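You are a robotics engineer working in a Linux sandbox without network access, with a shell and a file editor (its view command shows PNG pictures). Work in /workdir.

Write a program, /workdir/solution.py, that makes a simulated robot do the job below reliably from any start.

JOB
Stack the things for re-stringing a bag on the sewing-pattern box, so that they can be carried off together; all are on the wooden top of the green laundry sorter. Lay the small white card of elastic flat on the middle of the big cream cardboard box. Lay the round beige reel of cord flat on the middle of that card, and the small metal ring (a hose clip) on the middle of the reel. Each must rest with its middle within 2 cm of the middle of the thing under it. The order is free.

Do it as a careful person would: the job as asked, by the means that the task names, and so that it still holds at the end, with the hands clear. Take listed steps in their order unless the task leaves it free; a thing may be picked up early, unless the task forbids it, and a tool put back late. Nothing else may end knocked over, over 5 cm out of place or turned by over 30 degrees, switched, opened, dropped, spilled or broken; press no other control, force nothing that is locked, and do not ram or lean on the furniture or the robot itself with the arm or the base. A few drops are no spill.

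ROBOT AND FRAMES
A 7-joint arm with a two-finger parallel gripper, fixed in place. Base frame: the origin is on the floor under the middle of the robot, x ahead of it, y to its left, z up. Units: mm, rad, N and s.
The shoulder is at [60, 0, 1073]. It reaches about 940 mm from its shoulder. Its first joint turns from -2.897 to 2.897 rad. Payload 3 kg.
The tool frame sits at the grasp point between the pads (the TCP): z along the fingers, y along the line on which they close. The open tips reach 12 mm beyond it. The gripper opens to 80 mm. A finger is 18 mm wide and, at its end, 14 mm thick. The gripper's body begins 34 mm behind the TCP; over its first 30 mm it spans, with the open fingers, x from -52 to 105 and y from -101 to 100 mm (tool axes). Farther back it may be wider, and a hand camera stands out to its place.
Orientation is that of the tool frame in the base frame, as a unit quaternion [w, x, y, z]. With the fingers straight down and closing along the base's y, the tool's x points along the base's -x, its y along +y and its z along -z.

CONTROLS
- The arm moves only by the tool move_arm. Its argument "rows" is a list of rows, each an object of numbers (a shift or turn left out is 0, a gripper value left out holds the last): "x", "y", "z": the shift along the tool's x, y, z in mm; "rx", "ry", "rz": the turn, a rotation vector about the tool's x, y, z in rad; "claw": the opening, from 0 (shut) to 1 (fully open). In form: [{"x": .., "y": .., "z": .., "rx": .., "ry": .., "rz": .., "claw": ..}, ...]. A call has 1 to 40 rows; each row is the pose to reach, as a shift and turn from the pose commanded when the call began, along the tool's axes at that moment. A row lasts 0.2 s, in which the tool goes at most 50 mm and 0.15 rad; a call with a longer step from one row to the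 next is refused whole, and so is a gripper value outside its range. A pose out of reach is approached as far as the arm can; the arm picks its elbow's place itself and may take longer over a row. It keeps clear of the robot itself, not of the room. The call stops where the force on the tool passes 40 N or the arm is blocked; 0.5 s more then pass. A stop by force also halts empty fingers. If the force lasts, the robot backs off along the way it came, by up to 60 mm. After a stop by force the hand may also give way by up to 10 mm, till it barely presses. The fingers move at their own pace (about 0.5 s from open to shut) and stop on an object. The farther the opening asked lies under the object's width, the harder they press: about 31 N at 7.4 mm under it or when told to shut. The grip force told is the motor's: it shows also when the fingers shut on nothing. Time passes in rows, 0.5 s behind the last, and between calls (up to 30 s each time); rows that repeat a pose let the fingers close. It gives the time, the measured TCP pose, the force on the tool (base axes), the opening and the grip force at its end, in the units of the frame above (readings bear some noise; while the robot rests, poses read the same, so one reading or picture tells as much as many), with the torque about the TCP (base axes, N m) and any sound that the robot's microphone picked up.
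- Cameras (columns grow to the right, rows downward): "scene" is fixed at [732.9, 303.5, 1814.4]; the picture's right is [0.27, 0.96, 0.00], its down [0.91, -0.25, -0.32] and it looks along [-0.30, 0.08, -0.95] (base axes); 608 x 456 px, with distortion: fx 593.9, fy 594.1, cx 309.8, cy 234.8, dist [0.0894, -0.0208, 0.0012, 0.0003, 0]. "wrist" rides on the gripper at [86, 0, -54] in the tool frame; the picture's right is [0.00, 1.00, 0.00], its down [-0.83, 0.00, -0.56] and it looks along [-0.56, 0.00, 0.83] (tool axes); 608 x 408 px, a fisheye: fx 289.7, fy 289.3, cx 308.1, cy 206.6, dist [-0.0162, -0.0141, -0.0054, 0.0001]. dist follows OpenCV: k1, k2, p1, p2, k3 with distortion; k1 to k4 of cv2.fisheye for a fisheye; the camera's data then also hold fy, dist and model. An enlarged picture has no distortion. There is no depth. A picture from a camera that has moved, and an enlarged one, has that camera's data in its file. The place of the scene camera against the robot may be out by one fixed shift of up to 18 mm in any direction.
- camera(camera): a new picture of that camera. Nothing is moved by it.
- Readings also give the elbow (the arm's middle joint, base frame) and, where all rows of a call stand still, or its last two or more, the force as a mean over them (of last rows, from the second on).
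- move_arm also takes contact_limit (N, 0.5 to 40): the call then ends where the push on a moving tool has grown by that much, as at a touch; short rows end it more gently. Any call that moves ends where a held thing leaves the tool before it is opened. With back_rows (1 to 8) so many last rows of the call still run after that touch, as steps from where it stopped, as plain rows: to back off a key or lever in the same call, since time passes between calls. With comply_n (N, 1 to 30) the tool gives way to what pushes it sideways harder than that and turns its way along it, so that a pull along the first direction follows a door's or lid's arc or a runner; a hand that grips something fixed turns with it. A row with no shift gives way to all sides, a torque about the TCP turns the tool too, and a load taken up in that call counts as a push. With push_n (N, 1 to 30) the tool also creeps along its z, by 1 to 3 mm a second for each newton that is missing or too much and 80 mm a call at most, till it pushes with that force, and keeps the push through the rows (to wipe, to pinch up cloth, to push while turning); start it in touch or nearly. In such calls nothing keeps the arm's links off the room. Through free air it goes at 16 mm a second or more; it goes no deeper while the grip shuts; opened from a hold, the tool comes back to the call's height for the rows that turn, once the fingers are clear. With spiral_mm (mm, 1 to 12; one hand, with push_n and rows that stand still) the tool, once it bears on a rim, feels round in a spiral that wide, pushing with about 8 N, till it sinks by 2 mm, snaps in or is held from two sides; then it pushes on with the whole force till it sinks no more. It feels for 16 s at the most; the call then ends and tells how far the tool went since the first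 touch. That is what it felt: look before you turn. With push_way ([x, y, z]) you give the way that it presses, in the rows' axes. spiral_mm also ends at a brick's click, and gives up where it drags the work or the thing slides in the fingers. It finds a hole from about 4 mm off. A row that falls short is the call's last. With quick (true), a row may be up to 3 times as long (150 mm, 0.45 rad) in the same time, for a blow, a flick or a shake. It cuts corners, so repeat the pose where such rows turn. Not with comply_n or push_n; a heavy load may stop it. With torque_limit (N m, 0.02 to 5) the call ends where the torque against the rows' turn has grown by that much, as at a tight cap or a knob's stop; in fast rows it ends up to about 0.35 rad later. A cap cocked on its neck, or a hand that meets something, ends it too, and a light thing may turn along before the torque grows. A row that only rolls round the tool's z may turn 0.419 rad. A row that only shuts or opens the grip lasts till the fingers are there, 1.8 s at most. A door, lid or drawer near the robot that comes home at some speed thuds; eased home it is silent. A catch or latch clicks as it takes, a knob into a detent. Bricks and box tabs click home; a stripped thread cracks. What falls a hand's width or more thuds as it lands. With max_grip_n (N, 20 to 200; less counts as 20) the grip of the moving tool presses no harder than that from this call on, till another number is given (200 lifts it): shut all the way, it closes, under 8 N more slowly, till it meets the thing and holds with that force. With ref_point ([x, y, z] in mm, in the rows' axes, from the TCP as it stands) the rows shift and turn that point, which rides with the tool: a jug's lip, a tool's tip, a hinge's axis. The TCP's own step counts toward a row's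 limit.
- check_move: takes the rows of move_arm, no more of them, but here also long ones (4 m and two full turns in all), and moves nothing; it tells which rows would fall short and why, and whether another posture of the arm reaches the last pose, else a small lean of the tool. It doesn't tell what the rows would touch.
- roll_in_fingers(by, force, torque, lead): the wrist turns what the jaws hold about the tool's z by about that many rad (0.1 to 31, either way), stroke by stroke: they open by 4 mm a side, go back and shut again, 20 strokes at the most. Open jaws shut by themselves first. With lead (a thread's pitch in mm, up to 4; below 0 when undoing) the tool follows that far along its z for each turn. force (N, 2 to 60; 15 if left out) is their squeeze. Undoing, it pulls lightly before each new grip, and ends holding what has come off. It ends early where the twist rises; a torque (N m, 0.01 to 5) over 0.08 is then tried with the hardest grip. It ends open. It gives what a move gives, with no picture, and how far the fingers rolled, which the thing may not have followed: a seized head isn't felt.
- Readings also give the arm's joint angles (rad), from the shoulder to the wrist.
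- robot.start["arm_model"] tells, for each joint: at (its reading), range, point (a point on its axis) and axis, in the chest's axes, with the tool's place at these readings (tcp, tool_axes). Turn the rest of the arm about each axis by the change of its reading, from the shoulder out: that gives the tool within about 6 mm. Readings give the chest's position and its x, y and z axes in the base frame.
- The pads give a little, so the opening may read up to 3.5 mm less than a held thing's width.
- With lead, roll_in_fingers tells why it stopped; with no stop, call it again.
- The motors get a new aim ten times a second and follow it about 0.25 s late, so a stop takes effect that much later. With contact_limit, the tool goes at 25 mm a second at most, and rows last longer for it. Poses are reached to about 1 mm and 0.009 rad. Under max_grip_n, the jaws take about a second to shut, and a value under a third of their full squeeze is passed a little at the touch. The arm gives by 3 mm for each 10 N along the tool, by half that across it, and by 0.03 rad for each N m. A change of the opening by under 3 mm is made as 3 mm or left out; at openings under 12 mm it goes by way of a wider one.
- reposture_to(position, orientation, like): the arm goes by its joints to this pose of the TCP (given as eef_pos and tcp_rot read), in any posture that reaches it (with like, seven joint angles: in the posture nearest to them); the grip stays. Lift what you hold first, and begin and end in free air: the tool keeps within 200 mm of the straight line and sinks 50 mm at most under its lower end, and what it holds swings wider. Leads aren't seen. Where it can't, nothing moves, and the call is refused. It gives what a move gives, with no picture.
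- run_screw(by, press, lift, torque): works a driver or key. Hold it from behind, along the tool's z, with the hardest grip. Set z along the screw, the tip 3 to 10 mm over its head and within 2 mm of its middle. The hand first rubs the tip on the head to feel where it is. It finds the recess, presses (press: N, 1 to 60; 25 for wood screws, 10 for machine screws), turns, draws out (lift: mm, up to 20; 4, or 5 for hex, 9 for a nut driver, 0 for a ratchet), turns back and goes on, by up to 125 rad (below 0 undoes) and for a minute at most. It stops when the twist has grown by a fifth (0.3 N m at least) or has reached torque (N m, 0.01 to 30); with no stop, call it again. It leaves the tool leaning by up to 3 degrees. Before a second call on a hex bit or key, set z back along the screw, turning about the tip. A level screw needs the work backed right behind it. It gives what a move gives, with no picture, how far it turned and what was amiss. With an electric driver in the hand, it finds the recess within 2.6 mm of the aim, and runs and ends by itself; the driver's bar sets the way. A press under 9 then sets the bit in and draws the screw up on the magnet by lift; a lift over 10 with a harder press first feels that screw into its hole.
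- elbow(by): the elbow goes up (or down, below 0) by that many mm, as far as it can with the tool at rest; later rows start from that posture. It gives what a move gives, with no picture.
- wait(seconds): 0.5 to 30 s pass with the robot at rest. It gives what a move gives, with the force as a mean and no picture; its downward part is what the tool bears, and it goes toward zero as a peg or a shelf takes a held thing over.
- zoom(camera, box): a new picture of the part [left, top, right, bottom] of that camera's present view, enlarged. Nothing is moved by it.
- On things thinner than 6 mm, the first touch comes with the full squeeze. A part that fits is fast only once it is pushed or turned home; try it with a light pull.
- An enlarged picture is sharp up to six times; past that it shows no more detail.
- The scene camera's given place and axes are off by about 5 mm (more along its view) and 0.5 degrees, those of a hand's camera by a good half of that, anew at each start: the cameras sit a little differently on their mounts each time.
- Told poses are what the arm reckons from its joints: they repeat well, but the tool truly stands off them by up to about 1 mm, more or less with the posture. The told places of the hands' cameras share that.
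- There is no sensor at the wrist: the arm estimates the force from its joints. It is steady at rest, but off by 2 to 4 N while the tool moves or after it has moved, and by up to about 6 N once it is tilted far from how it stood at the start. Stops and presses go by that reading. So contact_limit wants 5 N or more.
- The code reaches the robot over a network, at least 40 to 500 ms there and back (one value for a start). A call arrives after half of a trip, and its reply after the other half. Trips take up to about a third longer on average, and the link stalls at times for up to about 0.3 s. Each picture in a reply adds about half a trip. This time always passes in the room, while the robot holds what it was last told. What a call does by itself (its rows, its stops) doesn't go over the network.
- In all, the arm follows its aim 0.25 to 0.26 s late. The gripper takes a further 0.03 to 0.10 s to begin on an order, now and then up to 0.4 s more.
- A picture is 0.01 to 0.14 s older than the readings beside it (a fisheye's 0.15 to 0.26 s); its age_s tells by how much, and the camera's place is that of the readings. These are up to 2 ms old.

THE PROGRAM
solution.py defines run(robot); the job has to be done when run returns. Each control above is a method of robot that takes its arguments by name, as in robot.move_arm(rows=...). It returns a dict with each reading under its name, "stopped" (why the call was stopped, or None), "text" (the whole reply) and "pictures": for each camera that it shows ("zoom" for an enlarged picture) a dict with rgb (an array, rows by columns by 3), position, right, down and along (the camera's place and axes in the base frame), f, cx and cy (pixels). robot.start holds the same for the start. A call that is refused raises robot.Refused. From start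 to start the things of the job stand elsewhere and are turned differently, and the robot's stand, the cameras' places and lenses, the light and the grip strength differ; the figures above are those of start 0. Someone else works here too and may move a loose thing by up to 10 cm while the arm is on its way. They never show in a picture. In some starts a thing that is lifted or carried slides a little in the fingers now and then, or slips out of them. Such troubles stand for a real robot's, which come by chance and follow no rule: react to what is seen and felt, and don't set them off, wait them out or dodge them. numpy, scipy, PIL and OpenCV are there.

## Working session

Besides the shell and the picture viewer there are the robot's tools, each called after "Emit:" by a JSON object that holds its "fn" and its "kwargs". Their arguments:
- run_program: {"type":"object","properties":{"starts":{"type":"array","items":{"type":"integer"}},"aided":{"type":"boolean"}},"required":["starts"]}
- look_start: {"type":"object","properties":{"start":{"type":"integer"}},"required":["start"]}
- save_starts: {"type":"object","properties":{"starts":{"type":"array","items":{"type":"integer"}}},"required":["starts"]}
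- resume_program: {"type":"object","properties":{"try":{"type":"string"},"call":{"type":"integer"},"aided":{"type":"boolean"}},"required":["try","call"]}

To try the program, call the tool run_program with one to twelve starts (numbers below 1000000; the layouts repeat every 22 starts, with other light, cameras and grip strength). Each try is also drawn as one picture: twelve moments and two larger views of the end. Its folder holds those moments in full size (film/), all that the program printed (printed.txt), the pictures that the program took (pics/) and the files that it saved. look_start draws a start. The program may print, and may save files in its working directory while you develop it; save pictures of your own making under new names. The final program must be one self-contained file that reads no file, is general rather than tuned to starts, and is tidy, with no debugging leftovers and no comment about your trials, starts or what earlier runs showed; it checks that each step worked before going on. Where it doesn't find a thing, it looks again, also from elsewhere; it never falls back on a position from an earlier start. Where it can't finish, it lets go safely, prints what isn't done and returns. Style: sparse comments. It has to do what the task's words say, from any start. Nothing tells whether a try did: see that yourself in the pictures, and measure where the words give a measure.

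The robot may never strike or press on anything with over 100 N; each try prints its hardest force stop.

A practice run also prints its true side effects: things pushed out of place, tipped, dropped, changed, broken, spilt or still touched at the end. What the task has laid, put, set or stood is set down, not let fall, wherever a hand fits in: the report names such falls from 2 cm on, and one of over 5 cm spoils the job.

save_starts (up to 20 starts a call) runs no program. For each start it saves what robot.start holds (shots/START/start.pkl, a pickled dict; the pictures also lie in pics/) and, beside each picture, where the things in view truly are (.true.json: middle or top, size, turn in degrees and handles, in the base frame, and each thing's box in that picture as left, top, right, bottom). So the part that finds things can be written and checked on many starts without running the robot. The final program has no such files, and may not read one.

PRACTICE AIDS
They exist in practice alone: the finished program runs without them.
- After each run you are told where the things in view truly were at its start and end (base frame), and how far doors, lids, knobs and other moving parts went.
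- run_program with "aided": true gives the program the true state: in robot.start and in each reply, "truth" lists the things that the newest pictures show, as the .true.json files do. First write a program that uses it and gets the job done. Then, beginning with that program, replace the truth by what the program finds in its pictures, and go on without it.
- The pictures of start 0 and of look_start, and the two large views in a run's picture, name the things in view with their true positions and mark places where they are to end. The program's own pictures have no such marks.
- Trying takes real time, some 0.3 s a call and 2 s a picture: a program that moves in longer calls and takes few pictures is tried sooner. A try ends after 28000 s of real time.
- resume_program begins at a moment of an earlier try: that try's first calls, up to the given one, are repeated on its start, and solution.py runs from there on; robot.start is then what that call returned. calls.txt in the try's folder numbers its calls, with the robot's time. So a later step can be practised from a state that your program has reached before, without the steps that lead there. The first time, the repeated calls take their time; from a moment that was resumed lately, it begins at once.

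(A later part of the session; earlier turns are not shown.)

Emit:
{"fn": "run_program", "kwargs": {"starts": [242,243,244,245,246,247,248,249,250,251,252]}}

```text
start 242: the program ran to its end; ended at 207 s after 101 calls; force stops 0; side effects: none; picture: runs/037_start242/film.png
truly, at the start (base frame, mm): elastic card middle [583.0, 233.0, 873.0], turned 45.0 degrees; pattern box middle [457.0, 445.0, 903.0], turned -146.0 degrees; cord reel middle [493.0, 665.0, 878.0], turned 22.0 degrees; large hose clip middle [683.0, 228.0, 872.0], turned 28.0 degrees; sorter middle drawer middle [583.0, 371.0, 751.0], slid to 0.0 (shut 0.0, open 257.0)
truly, at the end (base frame, mm): elastic card middle [456.0, 447.0, 943.0], turned 43.0 degrees; pattern box middle [457.0, 445.0, 903.0], turned -146.0 degrees; cord reel middle [458.0, 447.0, 958.0], turned 22.0 degrees; large hose clip middle [458.0, 447.0, 972.0], turned 29.0 degrees; coin middle [337.0, 697.0, 877.0], turned 155.0 degrees; coin middle [299.0, 687.0, 877.0], turned 75.0 degrees; door key middle [315.0, 703.0, 880.0], turned 105.0 degrees; trinket dish middle [315.0, 703.0, 880.0], turned 75.0 degrees; sorter middle drawer middle [583.0, 371.0, 751.0], slid to 0.0 (shut 0.0, open 257.0); coin middle [304.0, 723.0, 879.0], turned 114.0 degrees; sorter left drawer middle [319.0, 636.0, 751.0], slid to 0.0 (shut 0.0, open 257.0); colour catcher box middle [836.0, 257.0, 948.0], turned -45.0 degrees
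truly, parts that move: sorter middle drawer slides from 0 (shut) to 257 (open) mm: 0 at the start, 0 to 0 on the way, 0 at the end; sorter left drawer slides from 0 (shut) to 257 (open) mm: 0 at the start, 0 to 0 on the way, 0 at the end; sorter right drawer slides from 0 (shut) to 257 (open) mm: 0 at the start, 0 to 0 on the way, 0 at the end
Trying again: the card of elastic does not show where it was.
Trying again: the card of elastic is not in the fingers.
Done: the card, the reel and the hose clip are stacked on the box.

start 243: the program ran to its end; ended at 157 s after 78 calls; force stops 0; side effects: none; picture: runs/037_start243/film.png
truly, at the start (base frame, mm): elastic card middle [681.0, 45.0, 873.0], turned 45.0 degrees; pattern box middle [559.0, 346.0, 903.0], turned -128.0 degrees; cord reel middle [481.0, 604.0, 878.0], turned -98.0 degrees; large hose clip middle [616.0, 145.0, 872.0], turned 134.0 degrees; coin middle [320.0, 523.0, 877.0], turned 75.0 degrees; door key middle [337.0, 540.0, 880.0], turned 105.0 degrees; coin middle [359.0, 534.0, 877.0], turned 155.0 degrees; trinket dish middle [337.0, 540.0, 880.0], turned 75.0 degrees; coin middle [326.0, 559.0, 879.0], turned 114.0 degrees
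truly, at the end (base frame, mm): elastic card middle [558.0, 347.0, 943.0], turned 45.0 degrees; pattern box middle [559.0, 346.0, 903.0], turned -128.0 degrees; cord reel middle [558.0, 347.0, 958.0], turned -98.0 degrees; large hose clip middle [558.0, 347.0, 972.0], turned 135.0 degrees; coin middle [359.0, 534.0, 877.0], turned 155.0 degrees; door key middle [337.0, 540.0, 880.0], turned 105.0 degrees; trinket dish middle [337.0, 540.0, 880.0], turned 75.0 degrees; coin middle [320.0, 523.0, 877.0], turned 75.0 degrees; coin middle [326.0, 559.0, 879.0], turned 114.0 degrees; colour catcher box middle [871.0, 80.0, 948.0], turned -45.0 degrees; colour catcher box middle [912.0, 119.0, 948.0], turned -43.0 degrees
truly, parts that move: sorter middle drawer slides from 0 (shut) to 257 (open) mm: 0 at the start, 0 to 0 on the way, 0 at the end; sorter left drawer slides from 0 (shut) to 257 (open) mm: 0 at the start, 0 to 0 on the way, 0 at the end; sorter right drawer slides from 0 (shut) to 257 (open) mm: 0 at the start, 0 to 0 on the way, 0 at the end
Done: the card, the reel and the hose clip are stacked on the box.

start 244: the program ran to its end; ended at 153 s after 78 calls; force stops 0; side effects: none; picture: runs/037_start244/film.png
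truly, at the start (base frame, mm): elastic card middle [426.0, 402.0, 873.0], turned 45.0 degrees; pattern box middle [656.0, 467.0, 903.0], turned 68.0 degrees; cord reel middle [360.0, 531.0, 878.0], turned 146.0 degrees; large hose clip middle [713.0, 211.0, 872.0], turned 106.0 degrees
truly, at the end (base frame, mm): elastic card middle [657.0, 467.0, 943.0], turned 55.0 degrees; pattern box middle [656.0, 467.0, 903.0], turned 68.0 degrees; cord reel middle [656.0, 463.0, 958.0], turned 147.0 degrees; large hose clip middle [657.0, 463.0, 972.0], turned 105.0 degrees; colour catcher box middle [800.0, 292.0, 948.0], turned -45.0 degrees; colour catcher box middle [842.0, 331.0, 948.0], turned -43.0 degrees; sorter middle drawer middle [548.0, 407.0, 751.0], slid to 0.0 (shut 0.0, open 257.0); colour catcher box middle [895.0, 204.0, 948.0], turned -42.0 degrees; colour catcher box middle [934.0, 240.0, 948.0], turned -47.0 degrees
truly, parts that move: sorter middle drawer slides from 0 (shut) to 257 (open) mm: 0 at the start, 0 to 0 on the way, 0 at the end; sorter left drawer slides from 0 (shut) to 257 (open) mm: 0 at the start, 0 to 0 on the way, 0 at the end; sorter right drawer slides from 0 (shut) to 257 (open) mm: 0 at the start, 0 to 0 on the way, 0 at the end
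Done: the card, the reel and the hose clip are stacked on the box.

start 245: the program ran to its end; ended at 166 s after 83 calls; force stops 0; side effects: none; picture: runs/037_start245/film.png
truly, at the start (base frame, mm): elastic card middle [576.0, 301.0, 873.0], turned 45.0 degrees; pattern box middle [509.0, 638.0, 903.0], turned 96.0 degrees; cord reel middle [334.0, 493.0, 878.0], turned -133.0 degrees; large hose clip middle [762.0, 486.0, 872.0], turned 82.0 degrees; sorter middle drawer middle [583.0, 371.0, 751.0], slid to 0.0 (shut 0.0, open 257.0)
truly, at the end (base frame, mm): elastic card middle [509.0, 640.0, 943.0], turned 105.0 degrees; pattern box middle [509.0, 638.0, 903.0], turned 96.0 degrees; cord reel middle [507.0, 640.0, 958.0], turned -133.0 degrees; large hose clip middle [507.0, 639.0, 972.0], turned 79.0 degrees; coin middle [297.0, 737.0, 877.0], turned 155.0 degrees; door key middle [275.0, 743.0, 880.0], turned 105.0 degrees; trinket dish middle [275.0, 743.0, 880.0], turned 75.0 degrees; coin middle [258.0, 727.0, 877.0], turned 75.0 degrees; coin middle [264.0, 763.0, 879.0], turned 114.0 degrees; sorter left drawer middle [319.0, 636.0, 751.0], slid to 0.0 (shut 0.0, open 257.0); sorter middle drawer middle [583.0, 371.0, 751.0], slid to 0.0 (shut 0.0, open 257.0)
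truly, parts that move: sorter middle drawer slides from 0 (shut) to 257 (open) mm: 0 at the start, 0 to 0 on the way, 0 at the end; sorter left drawer slides from 0 (shut) to 257 (open) mm: 0 at the start, 0 to 0 on the way, 0 at the end; sorter right drawer slides from 0 (shut) to 257 (open) mm: 0 at the start, 0 to 0 on the way, 0 at the end
Done: the card, the reel and the hose clip are stacked on the box.

start 246: the program ran to its end; ended at 173 s after 83 calls; force stops 0; side effects: none; picture: runs/037_start246/film.png
truly, at the start (base frame, mm): elastic card middle [603.0, 189.0, 873.0], turned 45.0 degrees; pattern box middle [525.0, 531.0, 903.0], turned -151.0 degrees; cord reel middle [431.0, 667.0, 878.0], turned 132.0 degrees; large hose clip middle [656.0, 242.0, 872.0], turned 14.0 degrees; colour catcher box middle [730.0, 292.0, 948.0], turned -45.0 degrees; colour catcher box middle [771.0, 331.0, 948.0], turned -43.0 degrees; colour catcher box middle [824.0, 204.0, 948.0], turned -42.0 degrees; sorter middle drawer middle [477.0, 407.0, 751.0], slid to 0.0 (shut 0.0, open 257.0); colour catcher box middle [864.0, 240.0, 948.0], turned -47.0 degrees
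truly, at the end (base frame, mm): elastic card middle [526.0, 531.0, 943.0], turned 45.0 degrees; pattern box middle [525.0, 531.0, 903.0], turned -151.0 degrees; cord reel middle [526.0, 531.0, 958.0], turned 132.0 degrees; large hose clip middle [526.0, 531.0, 972.0], turned 13.0 degrees; colour catcher box middle [730.0, 292.0, 948.0], turned -45.0 degrees; colour catcher box middle [771.0, 331.0, 948.0], turned -43.0 degrees; coin middle [285.0, 679.0, 877.0], turned 155.0 degrees; door key middle [263.0, 685.0, 880.0], turned 105.0 degrees; trinket dish middle [263.0, 684.0, 880.0], turned 75.0 degrees; coin middle [246.0, 668.0, 877.0], turned 75.0 degrees; coin middle [252.0, 704.0, 879.0], turned 114.0 degrees
truly, parts that move: sorter middle drawer slides from 0 (shut) to 257 (open) mm: 0 at the start, 0 to 0 on the way, 0 at the end; sorter right drawer slides from 0 (shut) to 257 (open) mm: 0 at the start, 0 to 0 on the way, 0 at the end
Done: the card, the reel and the hose clip are stacked on the box.

start 247: the program ran to its end; ended at 174 s after 98 calls; force stops 0; side effects: none; picture: runs/037_start247/film.png
truly, at the start (base frame, mm): elastic card middle [728.0, 288.0, 873.0], turned 45.0 degrees; pattern box middle [587.0, 660.0, 903.0], turned 40.0 degrees; cord reel middle [481.0, 455.0, 878.0], turned 96.0 degrees; large hose clip middle [636.0, 487.0, 872.0], turned 27.0 degrees; coin middle [291.0, 716.0, 877.0], turned 75.0 degrees; door key middle [308.0, 732.0, 880.0], turned 105.0 degrees; trinket dish middle [308.0, 732.0, 880.0], turned 75.0 degrees; coin middle [329.0, 726.0, 877.0], turned 155.0 degrees; coin middle [296.0, 752.0, 879.0], turned 114.0 degrees
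truly, at the end (base frame, mm): elastic card middle [587.0, 661.0, 943.0], turned 45.0 degrees; pattern box middle [587.0, 660.0, 903.0], turned 40.0 degrees; cord reel middle [587.0, 662.0, 958.0], turned 96.0 degrees; large hose clip middle [589.0, 663.0, 972.0], turned -22.0 degrees; coin middle [329.0, 726.0, 877.0], turned 155.0 degrees; door key middle [308.0, 732.0, 880.0], turned 105.0 degrees; trinket dish middle [308.0, 732.0, 880.0], turned 75.0 degrees; coin middle [291.0, 716.0, 877.0], turned 75.0 degrees; coin middle [296.0, 752.0, 879.0], turned 114.0 degrees; colour catcher box middle [836.0, 327.0, 948.0], turned -45.0 degrees; colour catcher box middle [877.0, 366.0, 948.0], turned -43.0 degrees
truly, parts that move: sorter middle drawer slides from 0 (shut) to 257 (open) mm: 0 at the start, 0 to 0 on the way, 0 at the end; sorter left drawer slides from 0 (shut) to 257 (open) mm: 0 at the start, 0 to 0 on the way, 0 at the end; sorter right drawer slides from 0 (shut) to 257 (open) mm: 0 at the start, 0 to 0 on the way, 0 at the end
Trying again: the card of elastic does not show where it was.
Trying again: the reel of cord does not show where it was.
Done: the card, the reel and the hose clip are stacked on the box.

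start 248: the program ran to its end; ended at 170 s after 84 calls; force stops 0; side effects: none; picture: runs/037_start248/film.png
truly, at the start (base frame, mm): elastic card middle [722.0, 356.0, 873.0], turned 45.0 degrees; pattern box middle [492.0, 482.0, 903.0], turned 139.0 degrees; cord reel middle [331.0, 426.0, 878.0], turned 130.0 degrees; large hose clip middle [617.0, 194.0, 872.0], turned 39.0 degrees
truly, at the end (base frame, mm): elastic card middle [493.0, 484.0, 943.0], turned 45.0 degrees; pattern box middle [492.0, 482.0, 903.0], turned 139.0 degrees; cord reel middle [493.0, 485.0, 958.0], turned 129.0 degrees; large hose clip middle [493.0, 484.0, 972.0], turned 38.0 degrees; coin middle [283.0, 609.0, 877.0], turned 155.0 degrees; door key middle [261.0, 615.0, 880.0], turned 105.0 degrees; trinket dish middle [261.0, 614.0, 880.0], turned 75.0 degrees; coin middle [244.0, 598.0, 877.0], turned 75.0 degrees; coin middle [250.0, 634.0, 879.0], turned 114.0 degrees; sorter middle drawer middle [548.0, 336.0, 751.0], slid to 0.0 (shut 0.0, open 257.0); colour catcher box middle [800.0, 221.0, 948.0], turned -45.0 degrees; colour catcher box middle [842.0, 260.0, 948.0], turned -43.0 degrees
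truly, parts that move: sorter middle drawer slides from 0 (shut) to 257 (open) mm: 0 at the start, 0 to 0 on the way, 0 at the end; sorter left drawer slides from 0 (shut) to 257 (open) mm: 0 at the start, 0 to 0 on the way, 0 at the end; sorter right drawer slides from 0 (shut) to 257 (open) mm: 0 at the start, 0 to 0 on the way, 0 at the end
Done: the card, the reel and the hose clip are stacked on the box.

start 249: the program ran to its end; ended at 198 s after 104 calls; force stops 0; side effects: none; picture: runs/037_start249/film.png
truly, at the start (base frame, mm): elastic card middle [398.0, 505.0, 873.0], turned 45.0 degrees; pattern box middle [516.0, 631.0, 903.0], turned 145.0 degrees; cord reel middle [369.0, 750.0, 878.0], turned 169.0 degrees; large hose clip middle [681.0, 498.0, 872.0], turned -108.0 degrees
truly, at the end (base frame, mm): elastic card middle [517.0, 632.0, 943.0], turned 40.0 degrees; pattern box middle [516.0, 631.0, 903.0], turned 145.0 degrees; cord reel middle [514.0, 637.0, 958.0], turned -69.0 degrees; large hose clip middle [513.0, 640.0, 972.0], turned -111.0 degrees; coin middle [227.0, 807.0, 877.0], turned 155.0 degrees; door key middle [206.0, 813.0, 880.0], turned 105.0 degrees; trinket dish middle [206.0, 812.0, 880.0], turned 75.0 degrees; colour catcher box middle [765.0, 327.0, 948.0], turned -45.0 degrees; coin middle [189.0, 796.0, 877.0], turned 75.0 degrees; colour catcher box middle [806.0, 366.0, 948.0], turned -43.0 degrees; coin middle [194.0, 832.0, 879.0], turned 114.0 degrees
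truly, parts that move: sorter middle drawer slides from 0 (shut) to 257 (open) mm: 0 at the start, 0 to 0 on the way, 0 at the end; sorter left drawer slides from 0 (shut) to 257 (open) mm: 0 at the start, 0 to 0 on the way, 0 at the end
Trying again: the card of elastic does not show where it was.
Done: the card, the reel and the hose clip are stacked on the box.

start 250: the program ran to its end; ended at 147 s after 78 calls; force stops 0; side effects: none; picture: runs/037_start250/film.png
truly, at the start (base frame, mm): elastic card middle [694.0, 260.0, 873.0], turned 45.0 degrees; pattern box middle [508.0, 440.0, 903.0], turned 122.0 degrees; cord reel middle [334.0, 590.0, 878.0], turned -43.0 degrees; large hose clip middle [718.0, 455.0, 872.0], turned 145.0 degrees; coin middle [304.0, 752.0, 877.0], turned 75.0 degrees; door key middle [320.0, 769.0, 880.0], turned 105.0 degrees; trinket dish middle [320.0, 769.0, 880.0], turned 75.0 degrees; coin middle [309.0, 788.0, 879.0], turned 114.0 degrees; coin middle [342.0, 763.0, 877.0], turned 155.0 degrees
truly, at the end (base frame, mm): elastic card middle [509.0, 439.0, 943.0], turned 45.0 degrees; pattern box middle [508.0, 440.0, 903.0], turned 122.0 degrees; cord reel middle [510.0, 437.0, 958.0], turned -43.0 degrees; large hose clip middle [511.0, 437.0, 972.0], turned 151.0 degrees; sorter middle drawer middle [619.0, 407.0, 751.0], slid to 0.0 (shut 0.0, open 257.0); colour catcher box middle [871.0, 292.0, 948.0], turned -45.0 degrees; coin middle [342.0, 763.0, 877.0], turned 155.0 degrees; coin middle [304.0, 752.0, 877.0], turned 75.0 degrees; door key middle [320.0, 769.0, 880.0], turned 105.0 degrees; sorter left drawer middle [354.0, 671.0, 751.0], slid to 0.0 (shut 0.0, open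 257.0); trinket dish middle [320.0, 769.0, 880.0], turned 75.0 degrees; colour catcher box middle [912.0, 331.0, 948.0], turned -43.0 degrees; coin middle [309.0, 788.0, 879.0], turned 114.0 degrees
truly, parts that move: sorter middle drawer slides from 0 (shut) to 257 (open) mm: 0 at the start, 0 to 0 on the way, 0 at the end; sorter left drawer slides from 0 (shut) to 257 (open) mm: 0 at the start, 0 to 0 on the way, 0 at the end; sorter right drawer slides from 0 (shut) to 257 (open) mm: 0 at the start, 0 to 0 on the way, 0 at the end
Done: the card, the reel and the hose clip are stacked on the box.

start 251: the program ran to its end; ended at 135 s after 80 calls; force stops 0; side effects: none; picture: runs/037_start251/film.png
truly, at the start (base frame, mm): elastic card middle [516.0, 241.0, 873.0], turned 45.0 degrees; pattern box middle [374.0, 522.0, 903.0], turned 148.0 degrees; cord reel middle [417.0, 793.0, 878.0], turned -115.0 degrees; large hose clip middle [603.0, 602.0, 872.0], turned -163.0 degrees; coin middle [249.0, 745.0, 877.0], turned 75.0 degrees; coin middle [288.0, 755.0, 877.0], turned 155.0 degrees; door key middle [266.0, 761.0, 880.0], turned 105.0 degrees; trinket dish middle [266.0, 761.0, 880.0], turned 75.0 degrees; coin middle [255.0, 781.0, 879.0], turned 114.0 degrees
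truly, at the end (base frame, mm): elastic card middle [374.0, 522.0, 943.0], turned 149.0 degrees; pattern box middle [374.0, 523.0, 903.0], turned 148.0 degrees; cord reel middle [375.0, 522.0, 958.0], turned -114.0 degrees; large hose clip middle [374.0, 521.0, 972.0], turned -139.0 degrees; coin middle [288.0, 755.0, 877.0], turned 155.0 degrees; coin middle [249.0, 745.0, 877.0], turned 75.0 degrees; door key middle [266.0, 761.0, 880.0], turned 105.0 degrees; trinket dish middle [266.0, 761.0, 880.0], turned 75.0 degrees; coin middle [255.0, 781.0, 879.0], turned 114.0 degrees; sorter middle drawer middle [477.0, 407.0, 751.0], slid to 0.0 (shut 0.0, open 257.0); colour catcher box middle [730.0, 292.0, 948.0], turned -45.0 degrees
truly, parts that move: sorter middle drawer slides from 0 (shut) to 257 (open) mm: 0 at the start, 0 to 0 on the way, 0 at the end; sorter left drawer slides from 0 (shut) to 257 (open) mm: 0 at the start, 0 to 0 on the way, 0 at the end; sorter right drawer slides from 0 (shut) to 257 (open) mm: 0 at the start, 0 to 0 on the way, 0 at the end
Done: the card, the reel and the hose clip are stacked on the box.

start 252: the program ran to its end; ended at 141 s after 80 calls; force stops 0; side effects: none; picture: runs/037_start252/film.png
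truly, at the start (base frame, mm): elastic card middle [657.0, 507.0, 873.0], turned 45.0 degrees; pattern box middle [342.0, 568.0, 903.0], turned -127.0 degrees; cord reel middle [162.0, 668.0, 878.0], turned 68.0 degrees; large hose clip middle [528.0, 359.0, 872.0], turned 41.0 degrees
truly, at the end (base frame, mm): elastic card middle [344.0, 570.0, 943.0], turned 45.0 degrees; pattern box middle [342.0, 568.0, 903.0], turned -127.0 degrees; cord reel middle [346.0, 569.0, 958.0], turned 68.0 degrees; large hose clip middle [343.0, 567.0, 972.0], turned 42.0 degrees; coin middle [214.0, 820.0, 877.0], turned 155.0 degrees; coin middle [176.0, 810.0, 877.0], turned 75.0 degrees; door key middle [192.0, 826.0, 880.0], turned 105.0 degrees; trinket dish middle [193.0, 826.0, 880.0], turned 75.0 degrees; coin middle [181.0, 846.0, 879.0], turned 114.0 degrees; sorter middle drawer middle [513.0, 442.0, 751.0], slid to 0.0 (shut 0.0, open 257.0)
truly, parts that move: sorter left drawer slides from 0 (shut) to 257 (open) mm: 0 at the start, 0 to 0 on the way, 0 at the end; sorter middle drawer slides from 0 (shut) to 257 (open) mm: 0 at the start, 0 to 0 on the way, 0 at the end; sorter right drawer slides from 0 (shut) to 257 (open) mm: 0 at the start, 0 to 0 on the way, 0 at the end
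Done: the card, the reel and the hose clip are stacked on the box.
```

```bash
cd /workdir && python3 - <<'E'
import glob,cv2,numpy as np
tiles=[]
for s in range(242,253):
    f=sorted(glob.glob(f'runs/037_start{s}/pics/*.png'))[-1]
    im=cv2.resize(cv2.imread(f),(330,330)); cv2.putText(im,str(s),(5,22),0,0.8,(0,0,255),2); tiles.append(im)
tiles.append(np.zeros_like(tiles[0]))
cv2.imwrite('ends_037.png',np.vstack([np.hstack(tiles[i:i+4]) for i in (0,4,8)]))
E
md5sum solution.py runs/037_start252/solution.py runs/036_start231/solution.py; awk 'NR<50{printf "%s:%s:%s ", $1,$2,substr($4,1,1)}' runs/037_start242/calls.txt; echo
```

```text
dcd64d8a3f601c10b159d1db5fbc6d4f  solution.py
dcd64d8a3f601c10b159d1db5fbc6d4f  runs/037_start252/solution.py
dcd64d8a3f601c10b159d1db5fbc6d4f  runs/036_start231/solution.py
1:6.7:z 2:9.5:m 3:9.8:c 4:12.2:m 5:12.4:c 6:16.8:m 7:17.1:c 8:25.3:m 9:28.8:m 10:29.1:c 11:33.6:m 12:33.9:c 13:36.0:m 14:39.2:m 15:39.5:c 16:45.6:m 17:47.7:m 18:48.0:c 19:52.2:m 20:52.5:c 21:55.9:m 22:58.3:m 23:59.9:m 24:61.8:m 25:63.6:m 26:65.4:m 27:67.2:m 28:67.5:c 29:70.3:m 30:70.6:c 31:74.5:m 32:77.8:m 33:78.0:c 34:82.3:m 35:82.6:c 36:85.5:m 37:88.0:m 38:89.6:m 39:91.5:m 40:95.5:m 41:95.8:c 42:97.8:m 43:101.0:m 44:102.8:m 45:103.1:c 46:105.2:m 47:106.4:m 48:108.0:m 49:109.5:m 
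```

View /workdir/ends_037.png

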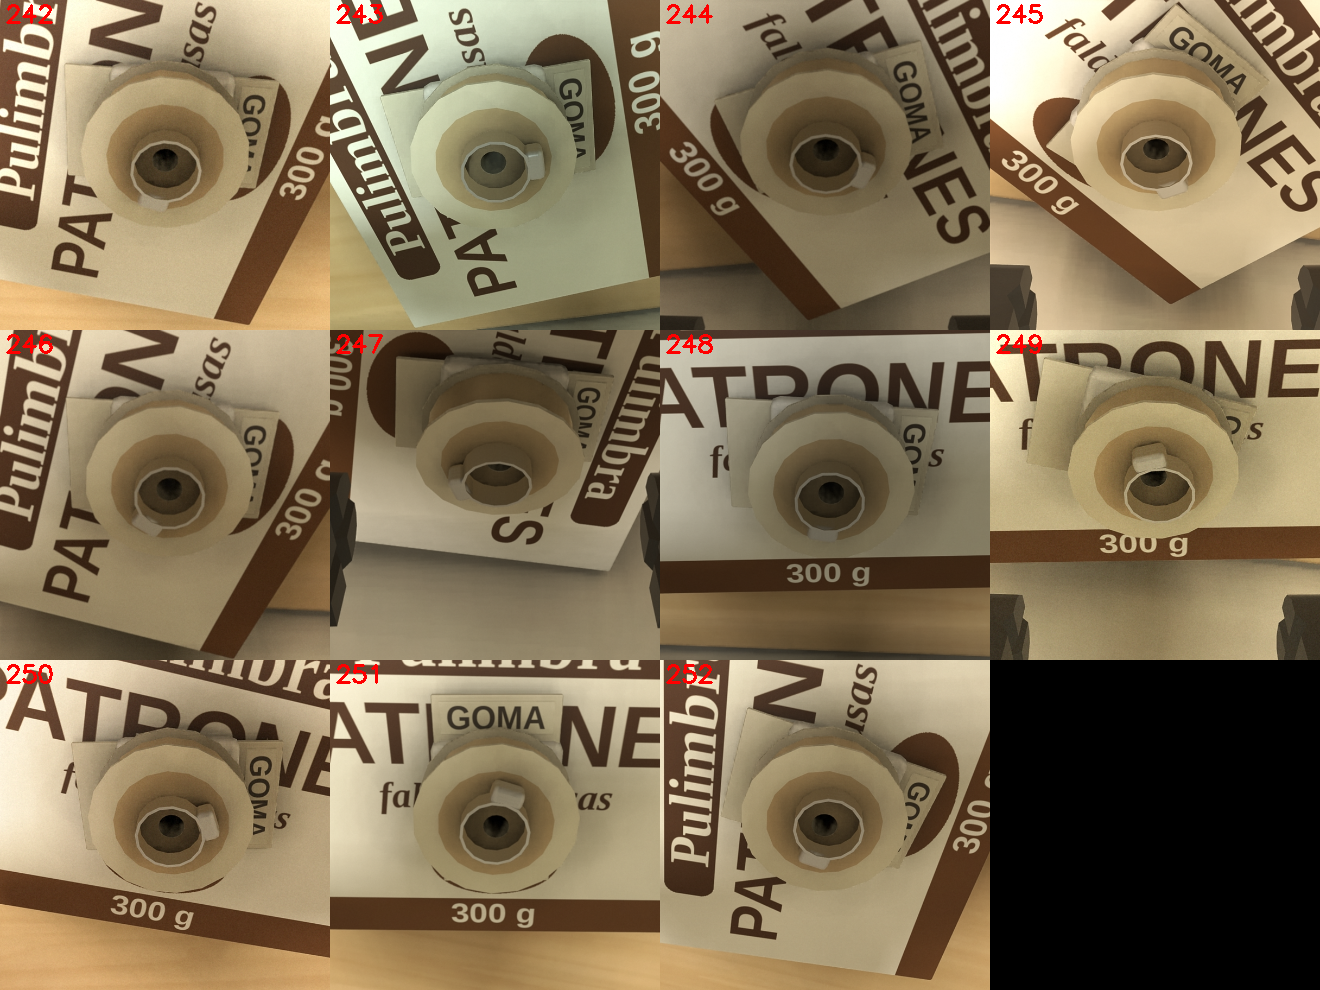

